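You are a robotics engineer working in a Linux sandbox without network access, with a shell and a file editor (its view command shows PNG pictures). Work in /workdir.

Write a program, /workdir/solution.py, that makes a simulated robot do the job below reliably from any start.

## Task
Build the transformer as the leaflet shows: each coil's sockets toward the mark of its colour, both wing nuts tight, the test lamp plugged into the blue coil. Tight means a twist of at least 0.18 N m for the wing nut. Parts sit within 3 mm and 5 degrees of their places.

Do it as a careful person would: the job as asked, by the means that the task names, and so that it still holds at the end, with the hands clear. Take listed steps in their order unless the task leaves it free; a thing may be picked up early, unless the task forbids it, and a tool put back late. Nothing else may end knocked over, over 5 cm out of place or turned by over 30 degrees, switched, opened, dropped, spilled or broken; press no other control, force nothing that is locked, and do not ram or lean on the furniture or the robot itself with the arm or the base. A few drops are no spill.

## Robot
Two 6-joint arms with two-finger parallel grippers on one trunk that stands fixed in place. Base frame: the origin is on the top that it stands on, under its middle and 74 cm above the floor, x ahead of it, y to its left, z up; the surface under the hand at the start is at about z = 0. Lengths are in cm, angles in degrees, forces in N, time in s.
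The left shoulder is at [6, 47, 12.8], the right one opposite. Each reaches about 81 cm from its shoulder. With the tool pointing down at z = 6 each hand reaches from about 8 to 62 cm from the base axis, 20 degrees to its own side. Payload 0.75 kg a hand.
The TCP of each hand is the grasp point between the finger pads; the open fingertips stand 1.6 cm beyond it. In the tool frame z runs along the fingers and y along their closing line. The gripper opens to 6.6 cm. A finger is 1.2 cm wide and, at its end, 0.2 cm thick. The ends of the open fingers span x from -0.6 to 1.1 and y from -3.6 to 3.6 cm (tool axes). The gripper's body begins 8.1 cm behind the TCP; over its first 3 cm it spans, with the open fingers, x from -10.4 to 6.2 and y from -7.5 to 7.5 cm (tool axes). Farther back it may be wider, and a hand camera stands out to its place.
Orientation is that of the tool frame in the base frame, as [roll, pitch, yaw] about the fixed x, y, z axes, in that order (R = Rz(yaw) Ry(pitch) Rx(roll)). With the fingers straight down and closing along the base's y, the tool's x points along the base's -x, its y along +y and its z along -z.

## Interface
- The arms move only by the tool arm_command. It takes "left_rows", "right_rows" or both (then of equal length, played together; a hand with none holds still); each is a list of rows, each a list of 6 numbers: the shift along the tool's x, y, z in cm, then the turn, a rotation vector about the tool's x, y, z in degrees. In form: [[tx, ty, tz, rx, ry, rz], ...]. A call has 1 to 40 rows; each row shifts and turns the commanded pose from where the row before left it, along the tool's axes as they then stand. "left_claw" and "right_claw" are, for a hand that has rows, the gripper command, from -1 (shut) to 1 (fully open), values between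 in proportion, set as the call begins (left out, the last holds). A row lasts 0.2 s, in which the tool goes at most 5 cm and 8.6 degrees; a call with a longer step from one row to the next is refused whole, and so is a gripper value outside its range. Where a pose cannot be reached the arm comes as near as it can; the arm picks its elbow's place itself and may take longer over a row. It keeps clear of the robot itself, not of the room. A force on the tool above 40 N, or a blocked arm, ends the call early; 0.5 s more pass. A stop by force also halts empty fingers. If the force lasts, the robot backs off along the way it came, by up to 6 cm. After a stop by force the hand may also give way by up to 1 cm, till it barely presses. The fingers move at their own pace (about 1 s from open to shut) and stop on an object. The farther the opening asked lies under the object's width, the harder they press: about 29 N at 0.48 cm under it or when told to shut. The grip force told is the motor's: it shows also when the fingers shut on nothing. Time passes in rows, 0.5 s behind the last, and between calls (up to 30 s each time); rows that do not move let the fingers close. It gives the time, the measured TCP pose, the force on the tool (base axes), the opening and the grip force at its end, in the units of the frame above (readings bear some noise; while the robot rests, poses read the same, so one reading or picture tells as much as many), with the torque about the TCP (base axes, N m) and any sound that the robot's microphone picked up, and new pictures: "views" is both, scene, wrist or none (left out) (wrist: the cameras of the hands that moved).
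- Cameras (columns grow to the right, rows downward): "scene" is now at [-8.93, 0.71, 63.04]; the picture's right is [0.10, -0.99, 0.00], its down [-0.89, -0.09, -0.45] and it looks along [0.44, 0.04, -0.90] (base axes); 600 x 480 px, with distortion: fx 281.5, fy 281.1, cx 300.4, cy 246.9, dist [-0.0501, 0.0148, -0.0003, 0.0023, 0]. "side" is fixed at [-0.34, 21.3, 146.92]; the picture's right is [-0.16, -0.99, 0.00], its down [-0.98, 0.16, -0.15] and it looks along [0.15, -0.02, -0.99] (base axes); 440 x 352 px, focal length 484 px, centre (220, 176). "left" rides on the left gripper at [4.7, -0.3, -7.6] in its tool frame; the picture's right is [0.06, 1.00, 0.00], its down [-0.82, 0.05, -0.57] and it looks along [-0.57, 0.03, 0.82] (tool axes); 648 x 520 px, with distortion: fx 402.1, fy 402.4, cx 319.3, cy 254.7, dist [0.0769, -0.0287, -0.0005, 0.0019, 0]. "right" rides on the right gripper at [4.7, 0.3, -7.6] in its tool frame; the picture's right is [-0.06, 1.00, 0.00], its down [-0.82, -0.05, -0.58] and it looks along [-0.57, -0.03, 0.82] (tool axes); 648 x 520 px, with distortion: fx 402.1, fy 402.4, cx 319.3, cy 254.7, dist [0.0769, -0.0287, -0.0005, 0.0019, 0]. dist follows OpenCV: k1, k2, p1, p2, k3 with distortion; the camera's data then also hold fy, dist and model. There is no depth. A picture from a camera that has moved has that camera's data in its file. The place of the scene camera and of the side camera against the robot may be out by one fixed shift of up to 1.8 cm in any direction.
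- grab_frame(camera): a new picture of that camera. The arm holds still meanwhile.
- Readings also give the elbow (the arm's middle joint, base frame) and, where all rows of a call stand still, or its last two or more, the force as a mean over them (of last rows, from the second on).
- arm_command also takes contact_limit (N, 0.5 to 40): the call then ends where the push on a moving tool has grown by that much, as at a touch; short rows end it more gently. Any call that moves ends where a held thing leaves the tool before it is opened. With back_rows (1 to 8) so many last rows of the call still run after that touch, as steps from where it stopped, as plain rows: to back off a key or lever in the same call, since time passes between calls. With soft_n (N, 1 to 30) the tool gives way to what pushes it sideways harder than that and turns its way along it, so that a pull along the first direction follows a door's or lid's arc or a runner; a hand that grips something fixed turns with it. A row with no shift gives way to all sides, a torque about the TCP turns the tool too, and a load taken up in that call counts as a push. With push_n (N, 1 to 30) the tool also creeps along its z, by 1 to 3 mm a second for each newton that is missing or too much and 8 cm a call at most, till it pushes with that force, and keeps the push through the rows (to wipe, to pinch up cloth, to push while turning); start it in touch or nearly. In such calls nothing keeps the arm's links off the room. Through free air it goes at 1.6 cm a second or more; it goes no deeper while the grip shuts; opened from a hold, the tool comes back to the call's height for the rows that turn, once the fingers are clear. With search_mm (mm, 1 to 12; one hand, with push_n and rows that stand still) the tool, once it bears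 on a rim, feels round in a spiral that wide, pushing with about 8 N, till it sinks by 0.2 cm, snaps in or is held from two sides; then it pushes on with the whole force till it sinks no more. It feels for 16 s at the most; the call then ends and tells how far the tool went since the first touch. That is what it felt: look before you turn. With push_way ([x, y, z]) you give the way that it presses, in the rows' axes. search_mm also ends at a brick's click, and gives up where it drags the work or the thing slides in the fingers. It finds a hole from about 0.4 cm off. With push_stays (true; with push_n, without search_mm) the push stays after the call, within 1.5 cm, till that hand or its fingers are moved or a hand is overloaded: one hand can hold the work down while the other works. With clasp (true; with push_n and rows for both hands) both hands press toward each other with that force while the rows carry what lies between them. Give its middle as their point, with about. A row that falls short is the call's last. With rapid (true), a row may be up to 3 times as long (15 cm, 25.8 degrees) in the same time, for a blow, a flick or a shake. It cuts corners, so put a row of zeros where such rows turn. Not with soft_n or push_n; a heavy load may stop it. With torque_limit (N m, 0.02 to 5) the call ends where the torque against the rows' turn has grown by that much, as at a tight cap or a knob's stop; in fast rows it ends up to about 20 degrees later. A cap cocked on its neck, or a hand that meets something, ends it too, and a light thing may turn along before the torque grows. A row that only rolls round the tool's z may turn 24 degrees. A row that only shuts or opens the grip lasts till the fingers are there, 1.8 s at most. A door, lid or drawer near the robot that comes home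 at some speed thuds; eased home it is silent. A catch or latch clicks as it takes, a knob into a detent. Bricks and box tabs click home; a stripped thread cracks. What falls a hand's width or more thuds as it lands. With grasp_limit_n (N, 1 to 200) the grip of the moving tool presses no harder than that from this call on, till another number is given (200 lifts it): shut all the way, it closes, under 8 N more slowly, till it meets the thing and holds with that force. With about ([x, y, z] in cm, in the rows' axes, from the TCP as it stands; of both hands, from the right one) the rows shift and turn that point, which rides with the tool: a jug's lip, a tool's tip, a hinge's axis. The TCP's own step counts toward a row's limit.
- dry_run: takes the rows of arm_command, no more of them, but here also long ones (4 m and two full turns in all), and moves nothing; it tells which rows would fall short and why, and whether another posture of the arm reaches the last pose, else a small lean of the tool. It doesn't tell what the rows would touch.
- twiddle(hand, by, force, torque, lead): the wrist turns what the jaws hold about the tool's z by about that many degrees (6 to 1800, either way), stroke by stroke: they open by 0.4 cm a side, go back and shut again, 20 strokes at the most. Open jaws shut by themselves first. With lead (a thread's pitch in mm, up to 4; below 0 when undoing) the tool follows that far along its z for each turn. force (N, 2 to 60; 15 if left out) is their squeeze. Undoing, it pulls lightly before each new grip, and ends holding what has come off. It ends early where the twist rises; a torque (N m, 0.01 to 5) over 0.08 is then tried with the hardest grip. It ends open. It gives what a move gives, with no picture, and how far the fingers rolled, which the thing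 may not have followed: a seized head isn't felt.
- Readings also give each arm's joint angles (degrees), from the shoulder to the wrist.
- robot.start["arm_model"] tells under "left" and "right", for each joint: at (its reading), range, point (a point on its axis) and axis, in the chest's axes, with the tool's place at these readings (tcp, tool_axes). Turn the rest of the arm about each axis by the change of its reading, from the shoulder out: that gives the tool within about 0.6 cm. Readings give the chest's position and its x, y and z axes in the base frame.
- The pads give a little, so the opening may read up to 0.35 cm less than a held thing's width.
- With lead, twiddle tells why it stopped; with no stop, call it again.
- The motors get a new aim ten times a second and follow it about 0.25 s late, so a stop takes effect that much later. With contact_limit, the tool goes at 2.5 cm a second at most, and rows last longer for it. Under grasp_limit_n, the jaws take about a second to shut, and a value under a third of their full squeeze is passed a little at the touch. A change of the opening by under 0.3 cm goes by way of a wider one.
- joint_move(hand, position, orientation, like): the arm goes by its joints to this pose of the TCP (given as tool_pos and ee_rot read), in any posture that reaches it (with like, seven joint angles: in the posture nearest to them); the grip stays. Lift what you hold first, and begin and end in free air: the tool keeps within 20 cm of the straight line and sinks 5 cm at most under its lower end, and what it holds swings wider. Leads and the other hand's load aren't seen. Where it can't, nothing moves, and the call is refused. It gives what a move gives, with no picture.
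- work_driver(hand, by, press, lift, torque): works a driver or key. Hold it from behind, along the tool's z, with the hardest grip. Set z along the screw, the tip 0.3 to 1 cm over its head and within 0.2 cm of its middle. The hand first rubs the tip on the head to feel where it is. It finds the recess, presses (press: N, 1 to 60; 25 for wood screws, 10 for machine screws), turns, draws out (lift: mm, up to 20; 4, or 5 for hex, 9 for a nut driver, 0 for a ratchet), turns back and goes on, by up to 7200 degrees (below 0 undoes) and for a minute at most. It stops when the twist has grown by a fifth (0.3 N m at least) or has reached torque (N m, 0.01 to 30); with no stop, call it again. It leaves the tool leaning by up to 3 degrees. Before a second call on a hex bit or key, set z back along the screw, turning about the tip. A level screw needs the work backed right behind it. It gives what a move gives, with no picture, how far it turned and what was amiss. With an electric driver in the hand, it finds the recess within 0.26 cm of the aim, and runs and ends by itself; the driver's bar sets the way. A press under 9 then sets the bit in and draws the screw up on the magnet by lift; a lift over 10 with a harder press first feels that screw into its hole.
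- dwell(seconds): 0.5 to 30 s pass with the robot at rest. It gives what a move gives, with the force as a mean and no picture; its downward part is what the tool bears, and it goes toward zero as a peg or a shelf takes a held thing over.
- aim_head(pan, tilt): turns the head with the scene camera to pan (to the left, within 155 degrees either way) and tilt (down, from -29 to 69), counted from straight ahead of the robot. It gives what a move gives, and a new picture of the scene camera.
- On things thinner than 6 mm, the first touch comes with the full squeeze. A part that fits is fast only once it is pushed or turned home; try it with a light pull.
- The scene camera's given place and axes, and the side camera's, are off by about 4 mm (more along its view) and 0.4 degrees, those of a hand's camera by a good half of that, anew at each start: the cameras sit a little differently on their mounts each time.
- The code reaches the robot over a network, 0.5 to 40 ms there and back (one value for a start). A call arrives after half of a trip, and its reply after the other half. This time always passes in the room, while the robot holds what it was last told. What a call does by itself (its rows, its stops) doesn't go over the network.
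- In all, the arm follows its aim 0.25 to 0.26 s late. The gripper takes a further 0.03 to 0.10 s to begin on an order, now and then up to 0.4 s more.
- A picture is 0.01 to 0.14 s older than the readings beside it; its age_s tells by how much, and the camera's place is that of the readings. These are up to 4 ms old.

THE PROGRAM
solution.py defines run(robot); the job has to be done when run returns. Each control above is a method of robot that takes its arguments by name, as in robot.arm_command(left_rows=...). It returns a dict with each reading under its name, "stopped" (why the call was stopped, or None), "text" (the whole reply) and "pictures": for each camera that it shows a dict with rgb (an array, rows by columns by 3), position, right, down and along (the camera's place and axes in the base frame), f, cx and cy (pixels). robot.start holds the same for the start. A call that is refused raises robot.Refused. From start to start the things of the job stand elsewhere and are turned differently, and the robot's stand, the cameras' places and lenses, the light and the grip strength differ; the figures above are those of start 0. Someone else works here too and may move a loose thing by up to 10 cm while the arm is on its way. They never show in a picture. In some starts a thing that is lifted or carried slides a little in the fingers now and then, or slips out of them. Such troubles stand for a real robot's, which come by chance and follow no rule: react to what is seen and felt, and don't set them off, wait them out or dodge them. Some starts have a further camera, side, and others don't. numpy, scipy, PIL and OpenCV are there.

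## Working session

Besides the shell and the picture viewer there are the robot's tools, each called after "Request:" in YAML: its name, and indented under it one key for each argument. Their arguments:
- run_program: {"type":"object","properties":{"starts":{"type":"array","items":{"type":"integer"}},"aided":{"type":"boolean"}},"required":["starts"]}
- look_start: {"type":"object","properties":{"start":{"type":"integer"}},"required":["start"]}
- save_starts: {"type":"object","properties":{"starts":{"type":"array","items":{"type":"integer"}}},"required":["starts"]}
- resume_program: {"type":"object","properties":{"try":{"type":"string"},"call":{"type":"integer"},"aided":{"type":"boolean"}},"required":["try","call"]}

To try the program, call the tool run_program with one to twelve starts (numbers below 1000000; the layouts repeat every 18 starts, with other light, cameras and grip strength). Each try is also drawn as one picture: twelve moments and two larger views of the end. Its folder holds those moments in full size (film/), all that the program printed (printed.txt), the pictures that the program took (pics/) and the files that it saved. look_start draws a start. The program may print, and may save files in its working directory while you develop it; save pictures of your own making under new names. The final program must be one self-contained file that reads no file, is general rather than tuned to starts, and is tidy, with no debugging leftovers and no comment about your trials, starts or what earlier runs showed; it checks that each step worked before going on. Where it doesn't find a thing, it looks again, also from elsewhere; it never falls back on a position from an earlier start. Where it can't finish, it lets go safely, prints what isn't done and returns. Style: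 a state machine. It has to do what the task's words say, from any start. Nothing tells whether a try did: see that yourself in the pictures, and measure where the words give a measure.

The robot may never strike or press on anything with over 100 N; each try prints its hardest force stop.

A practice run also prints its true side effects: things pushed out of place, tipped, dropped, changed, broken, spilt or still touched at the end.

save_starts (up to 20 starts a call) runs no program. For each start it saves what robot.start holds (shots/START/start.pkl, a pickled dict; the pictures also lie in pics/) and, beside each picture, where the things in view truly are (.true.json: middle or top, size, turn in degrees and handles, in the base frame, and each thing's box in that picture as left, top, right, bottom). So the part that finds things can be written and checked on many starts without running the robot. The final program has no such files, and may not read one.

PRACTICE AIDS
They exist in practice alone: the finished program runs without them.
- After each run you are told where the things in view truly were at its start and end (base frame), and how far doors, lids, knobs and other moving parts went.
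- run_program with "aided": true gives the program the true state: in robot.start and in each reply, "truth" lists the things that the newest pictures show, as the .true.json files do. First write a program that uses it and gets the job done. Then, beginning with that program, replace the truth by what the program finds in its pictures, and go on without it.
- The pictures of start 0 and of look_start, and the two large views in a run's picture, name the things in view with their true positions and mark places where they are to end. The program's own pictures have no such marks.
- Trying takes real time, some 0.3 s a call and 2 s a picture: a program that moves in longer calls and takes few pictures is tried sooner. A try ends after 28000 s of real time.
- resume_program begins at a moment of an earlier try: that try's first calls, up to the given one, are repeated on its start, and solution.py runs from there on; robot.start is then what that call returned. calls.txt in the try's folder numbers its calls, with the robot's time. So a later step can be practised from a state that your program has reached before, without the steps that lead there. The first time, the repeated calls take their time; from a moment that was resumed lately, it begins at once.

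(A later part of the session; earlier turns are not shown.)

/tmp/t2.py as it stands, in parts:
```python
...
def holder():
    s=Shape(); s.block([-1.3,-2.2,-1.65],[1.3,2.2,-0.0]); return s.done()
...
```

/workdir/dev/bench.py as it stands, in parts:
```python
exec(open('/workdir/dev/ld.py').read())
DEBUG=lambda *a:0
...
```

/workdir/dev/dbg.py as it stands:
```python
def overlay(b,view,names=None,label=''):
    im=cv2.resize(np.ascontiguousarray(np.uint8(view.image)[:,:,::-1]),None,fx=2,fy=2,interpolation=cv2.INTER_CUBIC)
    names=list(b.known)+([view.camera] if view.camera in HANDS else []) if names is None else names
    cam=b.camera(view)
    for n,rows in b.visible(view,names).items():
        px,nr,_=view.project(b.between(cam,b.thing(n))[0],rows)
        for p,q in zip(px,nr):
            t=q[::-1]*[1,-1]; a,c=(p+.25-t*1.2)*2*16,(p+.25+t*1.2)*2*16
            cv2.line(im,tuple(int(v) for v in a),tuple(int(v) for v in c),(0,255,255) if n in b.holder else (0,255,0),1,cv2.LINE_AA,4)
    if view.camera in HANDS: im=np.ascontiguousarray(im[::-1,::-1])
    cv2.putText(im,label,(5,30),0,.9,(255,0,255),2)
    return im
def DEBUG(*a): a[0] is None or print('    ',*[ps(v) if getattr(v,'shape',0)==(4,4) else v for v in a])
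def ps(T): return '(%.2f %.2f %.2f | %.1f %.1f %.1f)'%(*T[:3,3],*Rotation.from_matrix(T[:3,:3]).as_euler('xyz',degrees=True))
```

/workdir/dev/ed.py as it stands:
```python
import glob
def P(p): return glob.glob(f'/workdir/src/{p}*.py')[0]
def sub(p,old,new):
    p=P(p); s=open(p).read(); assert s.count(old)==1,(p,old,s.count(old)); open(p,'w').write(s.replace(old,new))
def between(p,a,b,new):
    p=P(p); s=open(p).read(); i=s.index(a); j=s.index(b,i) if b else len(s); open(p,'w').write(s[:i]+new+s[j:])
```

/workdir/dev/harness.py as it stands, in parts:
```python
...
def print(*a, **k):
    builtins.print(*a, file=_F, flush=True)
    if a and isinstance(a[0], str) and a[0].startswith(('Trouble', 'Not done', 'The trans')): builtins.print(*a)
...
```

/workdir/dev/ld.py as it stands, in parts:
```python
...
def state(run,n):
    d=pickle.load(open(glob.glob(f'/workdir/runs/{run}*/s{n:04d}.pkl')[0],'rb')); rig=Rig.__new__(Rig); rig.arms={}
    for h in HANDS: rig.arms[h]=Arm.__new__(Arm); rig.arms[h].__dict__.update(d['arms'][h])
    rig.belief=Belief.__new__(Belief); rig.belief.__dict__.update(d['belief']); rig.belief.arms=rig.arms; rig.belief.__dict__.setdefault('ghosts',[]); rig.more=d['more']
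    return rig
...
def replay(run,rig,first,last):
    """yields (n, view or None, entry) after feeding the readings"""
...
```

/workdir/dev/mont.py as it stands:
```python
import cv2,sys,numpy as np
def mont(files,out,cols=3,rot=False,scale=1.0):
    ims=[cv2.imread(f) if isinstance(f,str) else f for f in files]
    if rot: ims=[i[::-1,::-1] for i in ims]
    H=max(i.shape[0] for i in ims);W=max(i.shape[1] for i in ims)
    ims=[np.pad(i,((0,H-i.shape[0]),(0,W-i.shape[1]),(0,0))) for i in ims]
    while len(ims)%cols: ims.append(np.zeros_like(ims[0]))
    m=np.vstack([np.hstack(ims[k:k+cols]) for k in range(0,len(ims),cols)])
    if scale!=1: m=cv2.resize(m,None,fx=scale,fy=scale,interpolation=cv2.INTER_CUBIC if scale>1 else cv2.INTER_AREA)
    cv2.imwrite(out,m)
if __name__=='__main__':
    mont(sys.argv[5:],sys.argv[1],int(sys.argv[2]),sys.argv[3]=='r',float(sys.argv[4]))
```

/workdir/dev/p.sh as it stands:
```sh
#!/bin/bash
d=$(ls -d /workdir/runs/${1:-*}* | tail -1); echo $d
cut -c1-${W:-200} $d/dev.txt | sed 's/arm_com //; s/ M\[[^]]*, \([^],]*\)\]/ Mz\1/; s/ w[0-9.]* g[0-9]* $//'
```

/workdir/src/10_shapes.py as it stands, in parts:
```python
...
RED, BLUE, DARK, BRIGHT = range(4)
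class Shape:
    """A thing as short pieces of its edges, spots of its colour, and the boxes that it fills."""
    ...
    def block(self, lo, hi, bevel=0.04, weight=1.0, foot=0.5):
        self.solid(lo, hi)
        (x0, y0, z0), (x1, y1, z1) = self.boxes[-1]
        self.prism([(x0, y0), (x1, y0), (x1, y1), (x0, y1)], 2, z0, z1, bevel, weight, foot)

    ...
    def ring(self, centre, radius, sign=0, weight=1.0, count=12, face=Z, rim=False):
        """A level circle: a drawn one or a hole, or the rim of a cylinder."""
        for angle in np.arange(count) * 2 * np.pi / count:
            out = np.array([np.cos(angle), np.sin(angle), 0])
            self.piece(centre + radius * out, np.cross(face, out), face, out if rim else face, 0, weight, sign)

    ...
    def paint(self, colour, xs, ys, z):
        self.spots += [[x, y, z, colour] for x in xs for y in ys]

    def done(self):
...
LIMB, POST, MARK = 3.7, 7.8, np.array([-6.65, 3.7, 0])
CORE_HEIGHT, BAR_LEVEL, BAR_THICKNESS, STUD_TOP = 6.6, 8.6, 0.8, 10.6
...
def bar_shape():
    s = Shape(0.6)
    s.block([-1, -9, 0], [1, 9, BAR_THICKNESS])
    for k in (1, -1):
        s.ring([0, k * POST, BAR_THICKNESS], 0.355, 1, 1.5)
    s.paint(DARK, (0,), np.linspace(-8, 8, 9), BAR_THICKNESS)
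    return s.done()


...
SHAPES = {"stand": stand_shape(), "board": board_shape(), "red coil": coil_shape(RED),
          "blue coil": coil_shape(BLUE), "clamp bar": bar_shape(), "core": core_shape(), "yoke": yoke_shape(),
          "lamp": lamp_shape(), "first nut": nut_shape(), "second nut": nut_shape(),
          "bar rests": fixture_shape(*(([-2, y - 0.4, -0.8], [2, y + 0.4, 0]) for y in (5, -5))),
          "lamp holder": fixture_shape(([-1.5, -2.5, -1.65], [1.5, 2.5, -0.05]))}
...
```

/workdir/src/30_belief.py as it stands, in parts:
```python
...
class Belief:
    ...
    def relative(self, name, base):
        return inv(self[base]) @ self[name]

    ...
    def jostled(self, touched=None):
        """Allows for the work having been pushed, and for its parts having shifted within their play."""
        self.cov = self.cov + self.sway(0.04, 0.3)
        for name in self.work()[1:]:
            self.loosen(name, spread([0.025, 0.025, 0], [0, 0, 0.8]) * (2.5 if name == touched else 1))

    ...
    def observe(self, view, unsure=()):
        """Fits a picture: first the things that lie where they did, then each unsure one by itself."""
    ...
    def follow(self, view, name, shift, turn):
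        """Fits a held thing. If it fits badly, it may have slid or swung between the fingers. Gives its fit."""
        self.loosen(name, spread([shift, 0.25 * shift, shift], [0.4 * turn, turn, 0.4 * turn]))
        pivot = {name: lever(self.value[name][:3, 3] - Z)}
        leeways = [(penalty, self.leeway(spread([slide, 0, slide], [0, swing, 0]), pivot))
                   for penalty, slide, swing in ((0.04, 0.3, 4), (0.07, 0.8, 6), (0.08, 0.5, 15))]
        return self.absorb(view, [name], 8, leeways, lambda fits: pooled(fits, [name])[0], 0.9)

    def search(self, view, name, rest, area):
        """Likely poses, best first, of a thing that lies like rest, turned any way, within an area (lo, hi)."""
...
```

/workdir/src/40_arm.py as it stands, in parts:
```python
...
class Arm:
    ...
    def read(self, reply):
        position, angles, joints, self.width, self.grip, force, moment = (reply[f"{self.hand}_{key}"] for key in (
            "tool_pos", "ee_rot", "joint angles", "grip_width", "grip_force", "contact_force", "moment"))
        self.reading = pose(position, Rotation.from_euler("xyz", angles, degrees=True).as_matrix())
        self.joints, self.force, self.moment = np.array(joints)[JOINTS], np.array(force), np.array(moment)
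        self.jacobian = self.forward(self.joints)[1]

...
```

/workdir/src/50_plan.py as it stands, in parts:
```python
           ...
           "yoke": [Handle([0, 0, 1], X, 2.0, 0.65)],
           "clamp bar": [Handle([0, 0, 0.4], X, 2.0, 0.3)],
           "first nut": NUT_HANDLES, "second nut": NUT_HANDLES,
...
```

View /tmp/m.jpg

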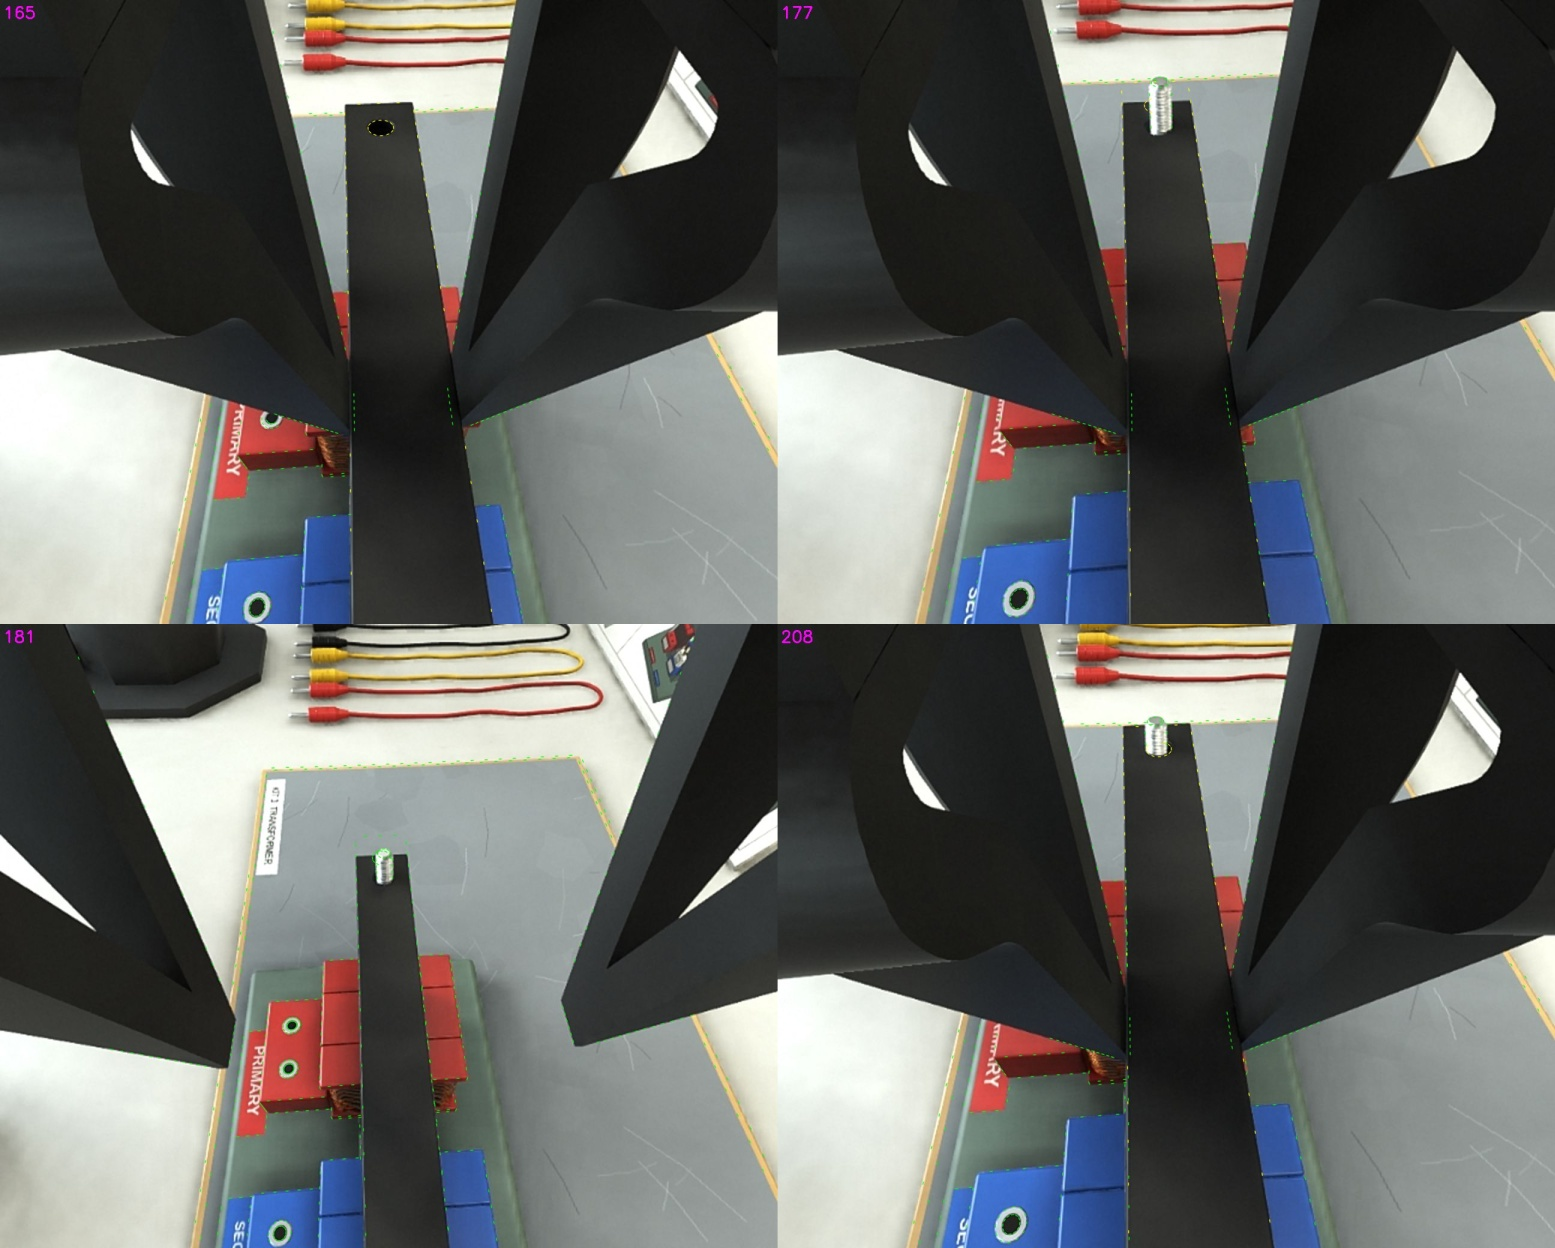

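```bash
cd /workdir && cat > /tmp/bar.py <<'EOF'
exec(open('/workdir/dev/ld.py').read())
import re
DEBUG=lambda *a:None
def variant(sign,w,endw):
    s = Shape(0.6)
    s.block([-1, -9, 0], [1, 9, BAR_THICKNESS])
    for k in (1, -1):
        s.ring([0, k * POST, BAR_THICKNESS], 0.355, sign, w)
    s.paint(DARK, (0,), np.linspace(-8, 8, 9), BAR_THICKNESS)
    return s.done()
for sign,w in ((1,1.5),(0,1.5),(0,0.8)):
  SHAPES['clamp bar']=variant(sign,w,0); print('---',sign,w)
  for run in ['019_start%d'%i for i in (0,6,9,10,11,19)]:
    txt=open(f'/workdir/runs/{run}/dev.txt').read()
    a=int(re.search(r'STATE (\d+) place clamp bar',txt)[1]); b=int(re.search(r'STATE (\d+) release clamp bar',txt)[1])
    rig=state(run,a); B=rig.belief; out=[]
    for n,v,e in replay(run,rig,a,b):
        if v is not None and v.camera==B.holder['clamp bar']:
            if n==b: B.jostled('stand')
            f=B.follow(v,'clamp bar',*( (0.05,1) if n==b else (0.03,0.4))); B.observe(v)
            out.append('%.2f'%f['clamp bar'][0])
    print(run,out,ps(B.relative('clamp bar','stand')))
EOF
OPENBLAS_NUM_THREADS=1 python /tmp/bar.py
```

```text
--- 1 1.5
019_start0 ['0.95', '0.96', '0.73'] (0.03 0.10 8.71 | -0.9 -0.2 180.0)
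019_start6 ['0.92', '0.92', '0.71'] (-0.08 0.11 8.64 | 0.3 1.2 180.0)
019_start9 ['0.91', '0.94', '0.69'] (-0.02 -0.01 8.58 | -0.2 0.9 -179.9)
019_start10 ['0.95', '0.94', '0.76'] (-0.09 0.91 8.51 | -0.9 -0.5 -180.0)
019_start11 ['0.90', '0.91', '0.72'] (-0.03 0.21 8.63 | 0.8 1.4 179.9)
019_start19 ['0.91', '0.93', '0.73'] (-0.03 -0.06 8.56 | -0.1 -0.2 179.9)
--- 0 1.5
019_start0 ['0.95', '0.96', '0.91'] (0.03 0.07 8.70 | -0.9 0.0 180.0)
019_start6 ['0.92', '0.92', '0.79'] (-0.08 0.07 8.64 | 0.4 1.0 179.9)
019_start9 ['0.91', '0.94', '0.84'] (-0.02 0.02 8.58 | -0.1 1.2 -180.0)
019_start10 ['0.95', '0.94', '0.81'] (-0.10 -0.01 8.60 | 0.2 -0.3 179.9)
019_start11 ['0.90', '0.91', '0.88'] (0.00 0.11 8.48 | -0.8 1.3 -179.9)
019_start19 ['0.91', '0.94', '0.87'] (-0.03 0.06 8.65 | 0.7 0.1 179.8)
--- 0 0.8
019_start0 ['0.96', '0.96', '0.93'] (0.03 0.06 8.70 | -1.0 0.1 180.0)
019_start6 ['0.92', '0.92', '0.85'] (-0.08 0.07 8.64 | 0.4 1.0 179.9)
019_start9 ['0.91', '0.94', '0.89'] (-0.02 0.02 8.58 | -0.1 1.0 -180.0)
019_start10 ['0.95', '0.94', '0.86'] (-0.10 -0.01 8.60 | 0.2 -0.4 179.8)
019_start11 ['0.91', '0.90', '0.90'] (0.00 0.10 8.49 | -0.7 1.2 -179.9)
019_start19 ['0.90', '0.95', '0.90'] (-0.03 0.06 8.65 | 0.6 0.1 179.8)
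```

```bash
cd /workdir && PYTHONPATH=dev python - <<'EOF'
from ed import *
sub('10','s.ring([0, k * POST, BAR_THICKNESS], 0.355, 1, 1.5)','s.ring([0, k * POST, BAR_THICKNESS], 0.355, weight=1.5)')
EOF
W=230 dev/p.sh 019_start11 | awk '/pick core/{p=1} /confirm core/{p=0} p' | head -170
```

```text
== STATE 9 pick core
  #10 44s r p[29.09, -37.17, 23.74] F[5.3, 1.7, 2.2] Mz0.02
  #11 47s l p[35.4, 15.78, 11.6] F[-3.5, 3.9, -0.3] Mz-0.01
  #12 look left stand 0.75/10 red coil 0.76/53 blue coil 0.83/65 core 0.82/105
  #13 49s l p[35.41, 15.44, 7.54] F[1.3, -1.5, 2.3] Mz-0.02
  #14 look left red coil 0.73/16 blue coil 0.84/61 core 0.80/81
  #15 51s l p[35.42, 15.47, 7.07] F[1.5, -1.0, 2.5] Mz0.0
  #16 52s l p[35.31, 15.53, 6.95] F[2.0, -1.2, 2.2] Mz0.03
  #17 54s l p[35.29, 15.52, 6.94] F[1.7, -1.0, 3.3] Mz0.04
  #18 55s l p[35.1, 15.64, 8.44] F[0.5, -0.5, -8.9] Mz0.05
     held {'core': array([ 0.86, 63.6 ])}
  #19 look left blue coil 0.89/41 | core (0.00 -3.68 5.73 | 179.7 -0.5 -0.1)
== STATE 19 carry core
   TRUE iron core [35.4, 19.6, 6.1] -90.0 1 [2.5, 9.7]
   TRUE core stand [25.3, -2.0, 7.2] -90.0 0 [1.0, 13.4]
== STATE 19 place core
  #20 60s l p[31.0, 9.28, 19.19] F[3.9, -5.4, 3.5] Mz-0.03 w0.00 g17 ['stopped in row 14 (left hand): the held thing left the tool; the commanded pose is now the measured one']
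Trouble at the core: the left arm was stopped: stopped in row 14 (left hand): the held thing left the tool; the commanded pose is now the measured one.
   TRUE iron core [35.8, 17.4, 2.0] -72.0 90 [1.0, 3.0]
   TRUE core stand [25.3, -2.0, 7.2] -90.0 0 [1.0, 13.4]
== STATE 20 recover core
  #21 61s l p[31.04, 9.27, 19.13] F[2.7, -3.3, 0.7] Mz0.02
  #22 63s l p[31.01, 9.38, 24.21] F[-4.8, 7.0, -4.8] Mz-0.01
== STATE 22 survey core
  #23 65s l p[28.75, 24.57, 24.11] F[3.8, -4.9, 2.5] Mz0.01
  #24 66s r p[29.33, -29.08, 23.38] F[-3.1, -3.8, -3.2] Mz0.03
  #27 look scene stand 0.71/334 red coil 0.71/176 blue coil 0.73/176 clamp bar 0.67/104 yoke 0.63/96 lamp 0.80/61 first nut 0.54/76
  #27 look right stand 0.73/347 red coil 0.69/135 blue coil 0.73/130 clamp bar 0.66/100 yoke 0.73/94 lamp 0.68/48 first nut 0.70/69
  #27 look left stand 0.69/345 red coil 0.84/133 blue coil 0.86/146 clamp bar 0.80/104 yoke 0.64/96 lamp 0.75/39 first nut 0.57/77
     support {'stand': 0.97, 'red coil': 1.08, 'blue coil': 1.19, 'clamp bar': 0.94, 'yoke': 0.79, 'lamp': 0.95, 'first nut': 0.57} 
     cand core left 0.66 (32.36 16.80 1.99 | -164.4 90.0 -146.7)
     cand second nut left 0.28 (20.85 -15.68 1.00 | -0.0 0.0 108.8)
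== STATE 27 choose core
     grasp left (-0.70 -3.70 5.69 | 180.0 50.0 180.0) stand (0.00 0.00 0.00 | 0.0 0.0 0.0)
== STATE 27 pick core
  #28 77s r p[29.38, -37.03, 23.73] F[5.6, 3.2, 2.4] Mz0.0
  #29 81s l p[39.04, 14.05, 8.43] F[-8.9, 4.9, -0.7] Mz0.05
  #30 look left red coil 0.81/7 blue coil 0.80/5 core 0.78/68
  #31 83s l p[38.73, 13.9, 4.0] F[-1.3, -0.9, 5.7] Mz0.01
  #32 look left core 0.67/69
  #33 85s l p[38.8, 13.81, 3.5] F[-0.3, -0.6, 6.1] Mz0.11
  #34 86s l p[38.63, 13.89, 3.24] F[2.0, -1.9, 3.5] Mz-0.1
  #35 86s l p[38.62, 13.9, 3.22] F[-2.1, -0.6, 4.7] Mz0.05
  #36 87s l p[38.74, 13.86, 3.12] F[3.6, -4.5, 4.4] Mz-0.06
  #37 88s l p[38.81, 14.06, 3.03] F[3.1, -3.6, 1.9] Mz-0.07
  #38 89s l p[38.81, 14.03, 3.08] F[0.5, -2.5, 2.2] Mz-0.01
  #39 91s l p[38.85, 14.09, 3.1] F[3.8, -4.5, 1.7] Mz-0.2
  #40 92s l p[39.15, 14.64, 4.13] F[3.6, -1.4, -9.7] Mz0.12
     held {'core': array([ 0.7, 50.1])}
  #41 look left  | core (3.87 3.72 4.06 | -179.6 -50.1 179.5)
== STATE 41 carry core
   TRUE iron core [36.1, 17.9, 3.1] -72.0 90 [2.0, 4.2]
   TRUE core stand [25.3, -2.0, 7.2] -90.0 0 [1.0, 13.4]
== STATE 41 place core
  #42 96s l p[34.31, 7.04, 16.65] F[1.4, -0.5, 1.1] Mz0.0 w0.00 g17 ['stopped in row 10 (left hand): the held thing left the tool; the commanded pose is now the measured one']
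Trouble at the core: the left arm was stopped: stopped in row 10 (left hand): the held thing left the tool; the commanded pose is now the measured one.
   TRUE iron core [36.5, 16.0, 2.0] -73.0 90 [1.0, 3.0]
   TRUE core stand [25.3, -2.0, 7.2] -90.0 0 [1.0, 13.4]
== STATE 42 recover core
  #43 97s l p[34.19, 7.17, 16.36] F[-1.9, 3.0, -0.5] Mz0.03
  #44 99s l p[34.6, 7.59, 20.85] F[-7.3, 6.5, -3.4] Mz0.02
== STATE 44 survey core
  #45 103s l p[29.14, 25.05, 23.59] F[5.3, -3.9, 1.9] Mz0.02
  #46 104s r p[29.48, -29.05, 23.43] F[-3.4, -2.9, -2.6] Mz0.0
  #49 look scene stand 0.70/334 red coil 0.72/176 blue coil 0.73/176 clamp bar 0.67/104 yoke 0.63/96 lamp 0.80/61 first nut 0.53/76 second nut 0.52/78
  #49 look right stand 0.73/346 red coil 0.70/135 blue coil 0.76/128 clamp bar 0.65/100 yoke 0.74/94 lamp 0.69/49 first nut 0.71/69 second nut 0.69/66
  #49 look left stand 0.68/342 red coil 0.84/135 blue coil 0.86/144 clamp bar 0.78/104 yoke 0.64/96 lamp 0.80/39 first nut 0.57/77 second nut 0.61/74
     support {'stand': 0.94, 'red coil': 1.1, 'blue coil': 1.21, 'clamp bar': 0.91, 'yoke': 0.81, 'lamp': 1.01, 'first nut': 0.56, 'second nut': 0.57} 
     cand core left 0.58 (33.04 15.57 1.98 | 164.9 90.0 -178.6)
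== STATE 49 choose core
     grasp left (-0.70 3.70 5.69 | 180.0 50.0 180.0) stand (0.00 0.00 0.00 | 0.0 0.0 0.0)
== STATE 49 pick core
  #50 112s r p[29.37, -36.88, 23.59] F[4.9, 2.2, 2.3] Mz-0.01
  #51 116s l p[37.55, 20.07, 7.68] F[-7.4, 3.5, -0.2] Mz0.03
  #52 look left red coil 0.83/7 blue coil 0.82/1 core 0.72/71
  #53 118s l p[37.31, 20.11, 3.39] F[2.1, -0.5, 2.8] Mz-0.04
  #54 look left core 0.60/61
  #55 119s l p[37.47, 19.91, 2.98] F[2.9, -1.3, 1.9] Mz-0.1
  #56 120s l p[37.76, 19.75, 3.09] F[-5.8, 2.3, 0.6] Mz-0.05
  #57 121s l p[37.76, 19.86, 3.05] F[0.9, -1.6, 1.0] Mz0.04
  #58 122s l p[37.75, 19.86, 3.04] F[0.7, 0.3, 0.7] Mz-0.01
  #59 123s l p[37.63, 19.78, 2.99] F[-2.8, 1.3, -0.3] Mz0.04
  #60 124s l p[37.58, 19.79, 3.03] F[-6.1, 2.7, 0.6] Mz0.1
  #61 126s l p[37.18, 20.15, 4.15] F[-1.1, 1.0, -9.5] Mz0.09
     held {'core': array([ 0.77, 51.6 ])}
  #62 look left red coil 0.67/5 | core (3.88 -3.72 4.25 | 179.0 -49.7 -179.2)
== STATE 62 carry core
   TRUE iron core [36.2, 16.4, 2.9] -73.0 90 [1.7, 4.2]
   TRUE core stand [25.3, -2.0, 7.2] -90.0 0 [1.0, 13.4]
== STATE 62 place core
  #63 132s l p[24.91, 2.36, 11.21] F[-0.2, -0.8, -3.2] Mz0.12
     held {'core': array([ 0.77, 51.6 ])}
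  #64 look left stand 0.70/19 | core (3.90 -3.71 4.22 | -180.0 -49.5 -179.9)
  #65 look scene stand 0.72/54 red coil 0.28/176 blue coil 0.41/50 clamp bar 0.66/104 yoke 0.62/96 lamp 0.84/61 first nut 0.54/76 second nut 0.57/78 | core (3.90 -3.71 4.22 | -180.0 -49.5 -179.9)
     before (-0.76 0.39 3.19 | 1.2 1.1 -0.3) [0.08 0.03 0.07]
     afar [0. 0.] (-0.76 0.39 3.19 | 1.2 1.1 -0.3) [0.08 0.03 0.07]
  #66 look right stand 0.75/286 red coil 0.81/6 blue coil 0.71/65 clamp bar 0.73/104 yoke 0.76/47 lamp 0.72/51 first nut 0.71/69 second nut 0.66/69 | core (3.90 -3.71 4.22 | -180.0 -49.5 -179.9)
     before (-0.76 0.39 3.20 | 1.2 1.1 -0.3) [0.08 0.03 0.07]
     afar [ 0.68 56.5 ] (-0.72 0.40 3.08 | 1.5 0.7 -0.2) [0.03 0.03 0.03]
  #67 134s l p[25.34, 2.1, 10.27] F[-0.2, -0.3, -2.0] Mz0.15
  #68 135s l p[25.37, 2.16, 10.1] F[-0.2, 6.1, -3.5] Mz-0.09
  #69 136s l p[25.45, 2.17, 10.15] F[0.3, 3.6, -4.2] Mz-0.1
  #70 137s l p[25.49, 2.15, 10.21] F[0.7, 0.7, -7.8] Mz-0.13
  #71 138s l p[25.55, 2.14, 10.29] F[0.8, -0.7, -6.3] Mz0.03
     held {'core': array([ 0.75, 51.6 ])}
     widened left ['stand'] [0.54 0.55 0.52]
  #72 look left stand 0.65/22 | core (3.90 -3.70 4.22 | -179.8 -49.5 179.9)
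  #73 139s l p[25.55, 2.13, 10.31] F[-0.5, -2.5, -7.7] Mz0.05
  #74 140s l p[25.55, 2.12, 10.33] F[-0.1, 1.1, -8.5] Mz-0.03
     hover (-0.01 0.02 2.14 | 0.1 -0.2 0.0) [0.13 0.05 0.09 0.29 0.42 0.63]
  #75 141s l p[25.53, 2.05, 10.07] F[-0.1, 0.9, -2.5] Mz0.01
     level (-0.01 -0.09 1.91 | -0.3 -0.1 0.5)
  #76 142s l p[25.5, 2.04, 9.99] F[-1.0, 3.0, -0.8] Mz-0.06
     level (-0.05 -0.10 1.82 | -0.3 -0.1 0.3)
  #77 143s l p[25.51, 2.04, 9.98] F[0.2, 7.8, -0.4] Mz-0.14
     level (-0.03 -0.09 1.81 | -0.2 -0.2 0.4)
  #78 144s l p[25.54, 2.15, 9.5] F[-0.2, 2.2, -4.2] Mz0.07
     level (0.07 0.03 1.34 | -0.0 -0.4 1.1)
  #79 145s l p[25.51, 2.12, 8.9] F[-0.2, -5.6, -0.9] Mz0.15
     level (-0.04 -0.03 0.74 | 0.1 -0.5 -0.3)
  #80 146s l p[25.52, 2.13, 8.89] F[-1.3, 6.7, 1.8] Mz-0.09
     level (-0.01 -0.03 0.75 | -0.1 -0.6 -0.1)
  #81 147s l p[25.59, 2.1, 8.87] F[-2.5, 10.2, 6.1] Mz-0.06
     level (0.09 -0.07 0.74 | -0.2 -0.9 -0.1)
     widened left ['core'] [0.64 0.7  0.67 0.67]
     held {'core': array([ 0.75, 52.6 ])}
  #82 look left stand 0.71/30 | core (4.06 -3.70 4.01 | 179.8 -51.9 -179.5)
     end (-0.24 -0.07 0.77 | -0.0 1.5 -0.7)
  #83 look scene stand 0.72/79 red coil 0.27/176 blue coil 0.50/94 clamp bar 0.67/104 yoke 0.64/96 lamp 0.84/61 first nut 0.52/76 second nut 0.56/78 | core (4.06 -3.70 4.01 | 179.8 -51.9 -179.5)
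     before (-0.25 -0.07 0.78 | -0.0 1.5 -0.8) [0.09 0.03 0.05]
     afar [ 0.56 11.  ] (-0.24 -0.07 0.78 | -0.0 1.5 -0.7) [0.08 0.03 0.05]
  #84 look right stand 0.73/286 red coil 0.87/7 blue coil 0.81/22 clamp bar 0.74/104 yoke 0.78/48 lamp 0.74/51 first nut 0.71/69 second nut 0.64/69 | core (4.06 -3.70 4.01 | 179.8 -51.9 -179.5)
     before (-0.20 -0.06 0.77 | -0.0 1.5 -0.5) [0.08 0.03 0.05]
     afar [ 0.66 68.  ] (0.00 -0.03 0.70 | 0.1 1.0 0.9) [0.03 0.02 0.03]
  #85 149s l p[25.53, 2.09, 10.07] F[1.3, -1.9, -11.3] Mz-0.09
  #86 150s l p[25.55, 2.07, 10.15] F[1.7, -4.4, -9.9] Mz-0.12
  #87 151s l p[25.55, 2.15, 10.25] F[0.0, -1.1, -11.3] Mz-0.15
  #88 152s l p[25.53, 2.15, 10.44] F[1.0, -3.9, -10.0] Mz-0.08
     held {'core': array([ 0.76, 52.6 ])}
  #89 look left stand 0.67/20 | core (4.07 -3.69 3.99 | -179.8 -52.0 -179.8)
  #90 154s l p[25.56, 2.15, 10.54] F[1.3, -2.4, -9.1] Mz-0.07
  #91 155s l p[25.61, 2.11, 10.59] F[-0.1, 4.0, -4.3] Mz-0.07
  #92 156s l p[25.61, 2.1, 10.58] F[-0.4, 2.9, -3.7] Mz0.06
  #93 156s l p[25.6, 2.12, 10.47] F[-0.6, 2.0, -3.9] Mz-0.04
  #94 157s l p[25.6, 2.12, 10.46] F[-0.2, 3.3, -5.1] Mz-0.06
     hover (0.00 -0.02 2.30 | 0.3 0.6 0.2) [0.07 0.05 0.06 0.2  0.3  0.26]
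  #95 158s l p[25.59, 2.05, 10.2] F[0.9, 2.5, -3.3] Mz-0.08
     level (-0.02 -0.09 2.04 | 0.3 0.7 0.2)
  #96 159s l p[25.57, 2.04, 10.01] F[0.1, -2.1, -1.0] Mz0.04
     level (-0.03 -0.16 1.88 | -0.2 0.6 0.2)
  #97 160s l p[25.58, 2.04, 10.0] F[-0.6, 4.3, 1.0] Mz-0.06
     level (-0.02 -0.16 1.87 | -0.2 0.6 0.2)
  #98 161s l p[25.66, 2.12, 9.84] F[-2.5, 13.3, 2.2] Mz-0.23
     level (0.11 -0.07 1.72 | -0.1 0.3 0.6)
  #99 162s l p[25.66, 2.12, 9.84] F[-3.5, 1.9, 2.3] Mz0.01
     level (0.12 -0.07 1.72 | -0.1 0.3 0.7)
  #100 163s l p[25.81, 2.29, 9.54] F[-3.0, 2.0, 3.4] Mz0.03
     level (0.32 0.01 1.49 | -0.9 0.0 1.1)
  #101 164s l p[25.83, 2.29, 9.52] F[-3.2, 15.2, 4.3] Mz-0.2
     level (0.31 0.02 1.46 | -0.9 0.3 1.1)
  #102 165s l p[25.85, 2.3, 9.48] F[-3.5, 12.1, 4.6] Mz-0.08
     level (0.33 0.03 1.42 | -0.9 0.4 1.2)
     widened left ['core'] [0.41 0.43 0.44 0.38]
     held {'core': array([ 0.53, 48.6 ])}
  #103 look left stand 0.67/24 | core (3.52 -3.69 3.80 | -179.9 -44.6 -179.1)
     end (0.48 0.09 1.98 | -0.4 -7.0 0.6)
  #104 look scene stand 0.71/66 red coil 0.25/176 blue coil 0.52/87 clamp bar 0.65/104 yoke 0.63/96 lamp 0.84/61 first nut 0.51/76 second nut 0.59/78 | core (3.52 -3.69 3.80 | -179.9 -44.6 -179.1)
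     before (0.47 0.09 1.98 | -0.4 -7.0 0.6) [0.07 0.03 0.05]
     afar [0.62 9.  ] (0.48 0.10 1.97 | -0.4 -7.0 0.6) [0.07 0.03 0.05]
  #105 look right stand 0.71/271 red coil 0.85/6 blue coil 0.76/25 clamp bar 0.73/104 yoke 0.76/48 lamp 0.71/51 first nut 0.71/69 second nut 0.68/69 | core (3.52 -3.69 3.80 | -179.9 -44.6 -179.1)
```

```bash
cd /workdir && ls runs; grep -H -A3 "^Trouble" runs/01[0-9]*/dev.txt | grep -E "Trouble|TRUE" | grep -v "core stand" | cut -c1-190
```

```text
002_start2
003_start4
004_start5
004_start6
005_start5
006_start5
007_start2
008_start2
009_start2
010_start2
011_start2
012_start2
013_start0
013_start1
013_start3
014_start0
014_start1
014_start3
015_start3
016_start3
017_start3
018_start0
018_start1
018_start2
018_start4
018_start5
018_start6
018_start7
018_start8
019_start0
019_start10
019_start11
019_start19
019_start6
019_start9
runs/015_start3/dev.txt:Trouble at the blue coil: the left arm was stopped: stopped in row 8 (left hand): the held thing left the tool; the commanded pose is now the measured one.
runs/015_start3/dev.txt-   TRUE blue coil [24.6, 14.3, 3.1] -96.0 0 [1.0, 5.2]
runs/015_start3/dev.txt:Trouble at the blue coil: the blue coil isn't where it was.
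runs/015_start3/dev.txt-   TRUE blue coil [29.9, 13.3, 3.1] -95.0 0 [1.0, 5.2]
runs/015_start3/dev.txt:Trouble at the blue coil: the stand isn't where it was.
runs/015_start3/dev.txt-   TRUE blue coil [25.2, -5.7, 12.4] -90.0 2 [10.2, 14.6]
runs/015_start3/dev.txt:Trouble at the clamp bar: the right arm was stopped: stopped in row 5 (right hand): the held thing left the tool; the commanded pose is now the measured one.
runs/015_start3/dev.txt-   TRUE clamp bar [29.8, -22.5, 2.2] -87.0 0 [1.8, 2.6]
runs/015_start3/dev.txt:Trouble at the first nut: the first nut has slipped.
runs/015_start3/dev.txt-   TRUE wing nut [20.8, -15.9, 4.9] -159.0 1 [3.8, 5.9]
runs/015_start3/dev.txt-   TRUE wing nut [23.3, -21.2, 2.0] -160.0 0 [1.0, 3.0]
runs/015_start3/dev.txt:Trouble at the first nut: the first nut has slipped.
runs/015_start3/dev.txt-   TRUE wing nut [20.6, -16.8, 4.5] -180.0 0 [3.5, 5.5]
runs/015_start3/dev.txt-   TRUE wing nut [23.3, -21.2, 2.0] -160.0 0 [1.0, 3.0]
runs/015_start3/dev.txt:Trouble at the first nut: the first nut has slipped.
runs/015_start3/dev.txt-   TRUE wing nut [20.8, -17.2, 4.3] 180.0 0 [3.3, 5.3]
runs/015_start3/dev.txt-   TRUE wing nut [23.3, -21.2, 2.0] -160.0 0 [1.0, 3.0]
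runs/015_start3/dev.txt:Trouble at the first nut: the first nut has slipped.
runs/015_start3/dev.txt-   TRUE wing nut [20.7, -17.0, 4.3] 180.0 0 [3.3, 5.4]
runs/015_start3/dev.txt-   TRUE wing nut [23.3, -21.2, 2.0] -160.0 0 [1.0, 3.0]
runs/015_start3/dev.txt:Trouble at the first nut: the first nut has slipped.
runs/015_start3/dev.txt-   TRUE wing nut [20.8, -17.0, 4.3] 180.0 0 [3.3, 5.3]
runs/015_start3/dev.txt-   TRUE wing nut [23.3, -21.2, 2.0] -160.0 0 [1.0, 3.0]
runs/015_start3/dev.txt:Trouble at the first nut: the first nut has slipped.
runs/015_start3/dev.txt-   TRUE wing nut [20.8, -17.0, 4.5] 179.0 1 [3.5, 5.5]
runs/015_start3/dev.txt-   TRUE wing nut [23.3, -21.2, 2.0] -160.0 0 [1.0, 3.0]
runs/015_start3/dev.txt:Trouble at the first nut: the first nut has slipped.
runs/015_start3/dev.txt-   TRUE wing nut [20.7, -17.2, 4.6] 180.0 0 [3.6, 5.6]
runs/015_start3/dev.txt-   TRUE wing nut [23.3, -21.2, 2.0] -160.0 0 [1.0, 3.0]
runs/015_start3/dev.txt:Trouble at the first nut: the first nut has slipped.
runs/015_start3/dev.txt-   TRUE wing nut [20.9, -17.2, 4.5] 180.0 0 [3.5, 5.5]
runs/015_start3/dev.txt-   TRUE wing nut [23.3, -21.2, 2.0] -160.0 0 [1.0, 3.0]
runs/015_start3/dev.txt:Trouble at the first nut: the first nut has slipped.
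runs/016_start3/dev.txt:Trouble at the first nut: the first nut doesn't go in.
runs/016_start3/dev.txt-   TRUE wing nut [26.8, 5.7, 14.4] -134.0 1 [13.4, 15.4]
runs/016_start3/dev.txt-   TRUE wing nut [23.3, -21.2, 2.0] -160.0 0 [1.0, 3.0]
runs/016_start3/dev.txt:Trouble at the first nut: the first nut isn't on its stud as it was.
runs/016_start3/dev.txt-   TRUE wing nut [26.6, 5.8, 13.2] -151.0 0 [12.2, 14.2]
runs/016_start3/dev.txt-   TRUE wing nut [23.3, -21.2, 2.0] -160.0 0 [1.0, 3.0]
runs/016_start3/dev.txt:Trouble at the first nut: the first nut isn't where it was.
runs/016_start3/dev.txt-   TRUE wing nut [26.6, 5.8, 13.2] -151.0 0 [12.2, 14.2]
runs/016_start3/dev.txt-   TRUE wing nut [23.3, -21.2, 2.0] -160.0 0 [1.0, 3.0]
runs/016_start3/dev.txt:Trouble at the first nut: the first nut wasn't caught by the fingers.
runs/016_start3/dev.txt-   TRUE wing nut [26.6, 5.8, 13.2] -151.0 0 [12.2, 14.2]
runs/016_start3/dev.txt-   TRUE wing nut [23.3, -21.2, 2.0] -160.0 0 [1.0, 3.0]
runs/016_start3/dev.txt:Trouble at the first nut: the first nut isn't to be seen.
runs/016_start3/dev.txt-   TRUE wing nut [26.6, 5.8, 13.2] -151.0 0 [12.2, 14.2]
runs/016_start3/dev.txt-   TRUE wing nut [23.3, -21.2, 2.0] -160.0 0 [1.0, 3.0]
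runs/016_start3/dev.txt:Trouble at the first nut: the first nut isn't where it was.
runs/016_start3/dev.txt-   TRUE wing nut [26.6, 5.8, 13.2] -151.0 0 [12.2, 14.2]
runs/016_start3/dev.txt-   TRUE wing nut [23.3, -21.2, 2.0] -160.0 0 [1.0, 3.0]
runs/016_start3/dev.txt:Trouble at the first nut: the first nut isn't where it was.
runs/016_start3/dev.txt-   TRUE wing nut [26.6, 5.8, 13.2] -151.0 0 [12.2, 14.2]
runs/016_start3/dev.txt-   TRUE wing nut [23.3, -21.2, 2.0] -160.0 0 [1.0, 3.0]
runs/016_start3/dev.txt:Trouble at the first nut: the first nut isn't to be seen.
runs/016_start3/dev.txt-   TRUE wing nut [26.6, 5.8, 13.2] -151.0 0 [12.2, 14.2]
runs/016_start3/dev.txt-   TRUE wing nut [23.3, -21.2, 2.0] -160.0 0 [1.0, 3.0]
runs/016_start3/dev.txt:Trouble at the first nut: the first nut wasn't caught by the fingers.
runs/018_start0/dev.txt:Trouble at the core: the core has slipped.
runs/018_start0/dev.txt-   TRUE iron core [21.7, 3.1, 8.0] -90.0 13 [3.8, 12.2]
runs/018_start0/dev.txt:Trouble at the red coil: the stand isn't where it was.
runs/018_start0/dev.txt-   TRUE red coil [20.0, 6.2, 12.7] -90.0 1 [10.6, 14.9]
runs/018_start0/dev.txt:Trouble at the red coil: the red coil isn't where it was.
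runs/018_start0/dev.txt-   TRUE red coil [28.8, 6.8, 4.1] -180.0 27 [1.0, 7.1]
runs/018_start0/dev.txt:Trouble at the red coil: the red coil isn't to be seen.
runs/018_start0/dev.txt-   TRUE red coil [28.8, 6.8, 4.1] -180.0 27 [1.0, 7.1]
runs/018_start0/dev.txt:Trouble at the red coil: the red coil isn't to be seen.
runs/018_start0/dev.txt-   TRUE red coil [28.8, 6.8, 4.1] -180.0 27 [1.0, 7.1]
runs/018_start0/dev.txt:Trouble at the red coil: the red coil isn't to be seen.
runs/018_start0/dev.txt-   TRUE red coil [28.8, 6.8, 4.1] -180.0 27 [1.0, 7.1]
runs/018_start0/dev.txt:Trouble at the red coil: the red coil isn't to be seen.
runs/018_start0/dev.txt-   TRUE red coil [28.8, 6.8, 4.1] -180.0 27 [1.0, 7.1]
runs/018_start0/dev.txt:Trouble at the red coil: the red coil isn't to be seen.
runs/018_start0/dev.txt-   TRUE red coil [28.8, 6.8, 4.1] -180.0 27 [1.0, 7.1]
runs/018_start0/dev.txt:Trouble at the red coil: the red coil isn't to be seen.
runs/018_start0/dev.txt-   TRUE red coil [28.8, 6.8, 4.1] -180.0 27 [1.0, 7.1]
runs/018_start0/dev.txt:Trouble at the red coil: the red coil isn't to be seen.
runs/018_start1/dev.txt:Trouble at the first nut: the first nut isn't on its stud.
runs/018_start1/dev.txt-   TRUE wing nut [26.6, 10.7, 13.2] -152.0 0 [12.2, 14.2]
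runs/018_start1/dev.txt-   TRUE wing nut [23.3, -16.2, 2.0] -160.0 0 [1.0, 3.0]
runs/018_start1/dev.txt:Trouble at the lamp: the lamp has slipped.
runs/018_start1/dev.txt-   TRUE test lamp [22.1, -22.5, 3.9] -91.0 1 [1.4, 6.3]
runs/018_start1/dev.txt:Trouble at the lamp: the lamp isn't where it was.
runs/018_start1/dev.txt-   TRUE test lamp [22.1, -22.5, 3.8] -91.0 0 [1.3, 6.2]
runs/018_start1/dev.txt:Trouble at the lamp: no grasp takes the lamp to its place.
runs/018_start1/dev.txt-   TRUE test lamp [22.1, -22.5, 3.8] -91.0 0 [1.3, 6.2]
runs/018_start1/dev.txt:Trouble at the lamp: no grasp takes the lamp to its place.
runs/018_start1/dev.txt-   TRUE test lamp [22.1, -22.5, 3.8] -91.0 0 [1.3, 6.2]
runs/018_start1/dev.txt:Trouble at the lamp: no grasp takes the lamp to its place.
runs/018_start1/dev.txt-   TRUE test lamp [22.1, -22.5, 3.8] -91.0 0 [1.3, 6.2]
runs/018_start1/dev.txt:Trouble at the lamp: no grasp takes the lamp to its place.
runs/018_start1/dev.txt-   TRUE test lamp [22.1, -22.5, 3.8] -91.0 0 [1.3, 6.2]
runs/018_start1/dev.txt:Trouble at the lamp: no grasp takes the lamp to its place.
runs/018_start1/dev.txt-   TRUE test lamp [22.1, -22.5, 3.8] -91.0 0 [1.3, 6.2]
runs/018_start1/dev.txt:Trouble at the lamp: no grasp takes the lamp to its place.
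runs/018_start1/dev.txt-   TRUE test lamp [22.1, -22.5, 3.8] -91.0 0 [1.3, 6.2]
runs/018_start1/dev.txt:Trouble at the lamp: no grasp takes the lamp to its place.
runs/018_start4/dev.txt:Trouble at the core: the left arm was stopped: stopped in row 9 (left hand): the held thing left the tool; the commanded pose is now the measured one.
runs/018_start4/dev.txt-   TRUE iron core [34.4, 18.6, 4.6] -80.0 0 [1.0, 8.2]
runs/018_start4/dev.txt:Trouble at the yoke: the yoke isn't where it was.
runs/018_start4/dev.txt-   TRUE iron yoke [38.4, -22.2, 2.0] 3.0 0 [1.0, 3.0]
runs/018_start5/dev.txt:Trouble at the second nut: the second nut isn't where it was.
runs/018_start5/dev.txt-   TRUE wing nut [20.9, -16.0, 2.0] -160.0 0 [1.0, 3.0]
runs/018_start5/dev.txt-   TRUE wing nut [26.6, -9.8, 13.2] 103.0 0 [12.2, 14.2]
runs/018_start5/dev.txt:Trouble at the second nut: the second nut has slipped.
runs/018_start5/dev.txt-   TRUE wing nut [21.1, -16.0, 4.5] -159.0 0 [3.5, 5.6]
runs/018_start5/dev.txt-   TRUE wing nut [26.6, -9.8, 13.2] 103.0 0 [12.2, 14.2]
runs/018_start5/dev.txt:Trouble at the second nut: the second nut isn't where it was.
runs/018_start5/dev.txt-   TRUE wing nut [34.5, -4.4, 2.0] 115.0 0 [1.0, 3.0]
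runs/018_start5/dev.txt-   TRUE wing nut [26.6, -9.8, 13.2] 103.0 0 [12.2, 14.2]
runs/018_start6/dev.txt:Trouble at the blue coil: the blue coil isn't where it was.
runs/018_start6/dev.txt-   TRUE blue coil [29.8, 12.6, 3.1] -90.0 0 [1.0, 5.2]
runs/018_start6/dev.txt:Trouble at the first nut: the first nut has slipped.
runs/018_start6/dev.txt-   TRUE wing nut [20.7, -16.2, 4.5] -160.0 0 [3.5, 5.5]
runs/018_start6/dev.txt-   TRUE wing nut [23.3, -21.2, 2.0] -160.0 0 [1.0, 3.0]
runs/018_start6/dev.txt:Trouble at the first nut: the first nut isn't on its stud.
runs/018_start6/dev.txt-   TRUE wing nut [26.6, 5.8, 13.8] -90.0 0 [12.8, 14.8]
runs/018_start6/dev.txt-   TRUE wing nut [23.3, -21.2, 2.0] -160.0 0 [1.0, 3.0]
runs/018_start7/dev.txt:Trouble at the second nut: the second nut has slipped.
runs/018_start7/dev.txt-   TRUE wing nut [21.0, -15.9, 4.8] -160.0 1 [3.7, 5.8]
runs/018_start7/dev.txt-   TRUE wing nut [26.6, -9.8, 13.2] 105.0 0 [12.2, 14.2]
runs/018_start8/dev.txt:Trouble at the first nut: the first nut has slipped.
runs/018_start8/dev.txt-   TRUE wing nut [20.9, -16.0, 4.8] -160.0 1 [3.8, 5.9]
runs/018_start8/dev.txt-   TRUE wing nut [23.3, -21.2, 2.0] -160.0 0 [1.0, 3.0]
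runs/019_start10/dev.txt:Trouble at the red coil: the red coil isn't where it was.
runs/019_start10/dev.txt-   TRUE red coil [30.8, 24.0, 3.1] -84.0 0 [1.0, 5.2]
runs/019_start11/dev.txt:Trouble at the core: the left arm was stopped: stopped in row 14 (left hand): the held thing left the tool; the commanded pose is now the measured one.
runs/019_start11/dev.txt-   TRUE iron core [35.8, 17.4, 2.0] -72.0 90 [1.0, 3.0]
runs/019_start11/dev.txt:Trouble at the core: the left arm was stopped: stopped in row 10 (left hand): the held thing left the tool; the commanded pose is now the measured one.
runs/019_start11/dev.txt-   TRUE iron core [36.5, 16.0, 2.0] -73.0 90 [1.0, 3.0]
runs/019_start11/dev.txt:Trouble at the second nut: the second nut isn't where it was.
runs/019_start11/dev.txt-   TRUE wing nut [20.9, -16.0, 2.0] -160.0 0 [1.0, 3.0]
runs/019_start11/dev.txt-   TRUE wing nut [26.6, -9.8, 13.2] 106.0 0 [12.2, 14.2]
runs/019_start6/dev.txt:Trouble at the second nut: the second nut isn't where it was.
runs/019_start6/dev.txt-   TRUE wing nut [20.9, -16.0, 2.0] -160.0 0 [1.0, 3.0]
runs/019_start6/dev.txt-   TRUE wing nut [26.6, -9.9, 13.2] 107.0 0 [12.2, 14.2]
```

```bash
cd /workdir && cat dev/slides.py; python dev/slides.py 019
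```

```text
import re,sys,glob,numpy as np
for f in sorted(sum((glob.glob(f'/workdir/runs/{r}*/dev.txt') for r in sys.argv[1:]),[])):
    last=None; out=[]
    for l in open(f):
        if l.startswith('== STATE'):
            s=l.split()[3]
            if s=='pick': last=None
        if l.lstrip().startswith('grasp'): pass
        m=re.match(r'\s+#(\d+) look \w+ .*\| ([a-z ]+) \((.*)\|(.*)\)',l)
        if m:
            p=np.array(list(map(float,(m[3]+m[4]).split())))
            if last is not None and last[0]==m[2]:
                d=p-last[1]; d[3:]=(d[3:]+180)%360-180
                if np.abs(d[:3]).max()>.13 or np.abs(d[3:]).max()>2.5: out.append('#%s %s %s %s'%(m[1],s,m[2],' '.join('%.1f'%x for x in d)))
            last=m[2],p
    print(f.split('/')[-2],'; '.join(out))
019_start0 
019_start10 #177 place clamp bar -0.9 0.0 0.1 -1.2 0.1 -0.1; #362 place second nut 0.1 -0.0 -0.1 0.1 2.6 0.3
019_start11 #82 place core 0.2 0.0 -0.2 -0.4 -2.4 0.6; #103 place core -0.6 0.0 -0.2 -0.1 7.4 0.7; #108 place core 0.6 -0.0 0.2 -0.5 -8.2 0.0; #294 place clamp bar 0.1 -0.0 0.3 -0.1 0.0 -0.1; #309 place first nut 0.1 0.0 0.5 0.1 -1.6 0.3; #317 place first nut 0.1 0.0 0.0 0.2 -3.0 0.0; #426 put_down second nut -0.0 -0.0 0.2 0.1 -2.3 0.1
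019_start19 #171 place clamp bar 0.1 0.0 0.0 -0.2 0.2 0.1
019_start6 #221 place first nut 0.0 0.0 0.0 0.6 -2.6 0.4
019_start9 #37 place core 0.2 0.0 0.1 0.0 -2.6 0.2; #43 place core -0.1 0.0 0.2 0.1 1.5 0.1
```

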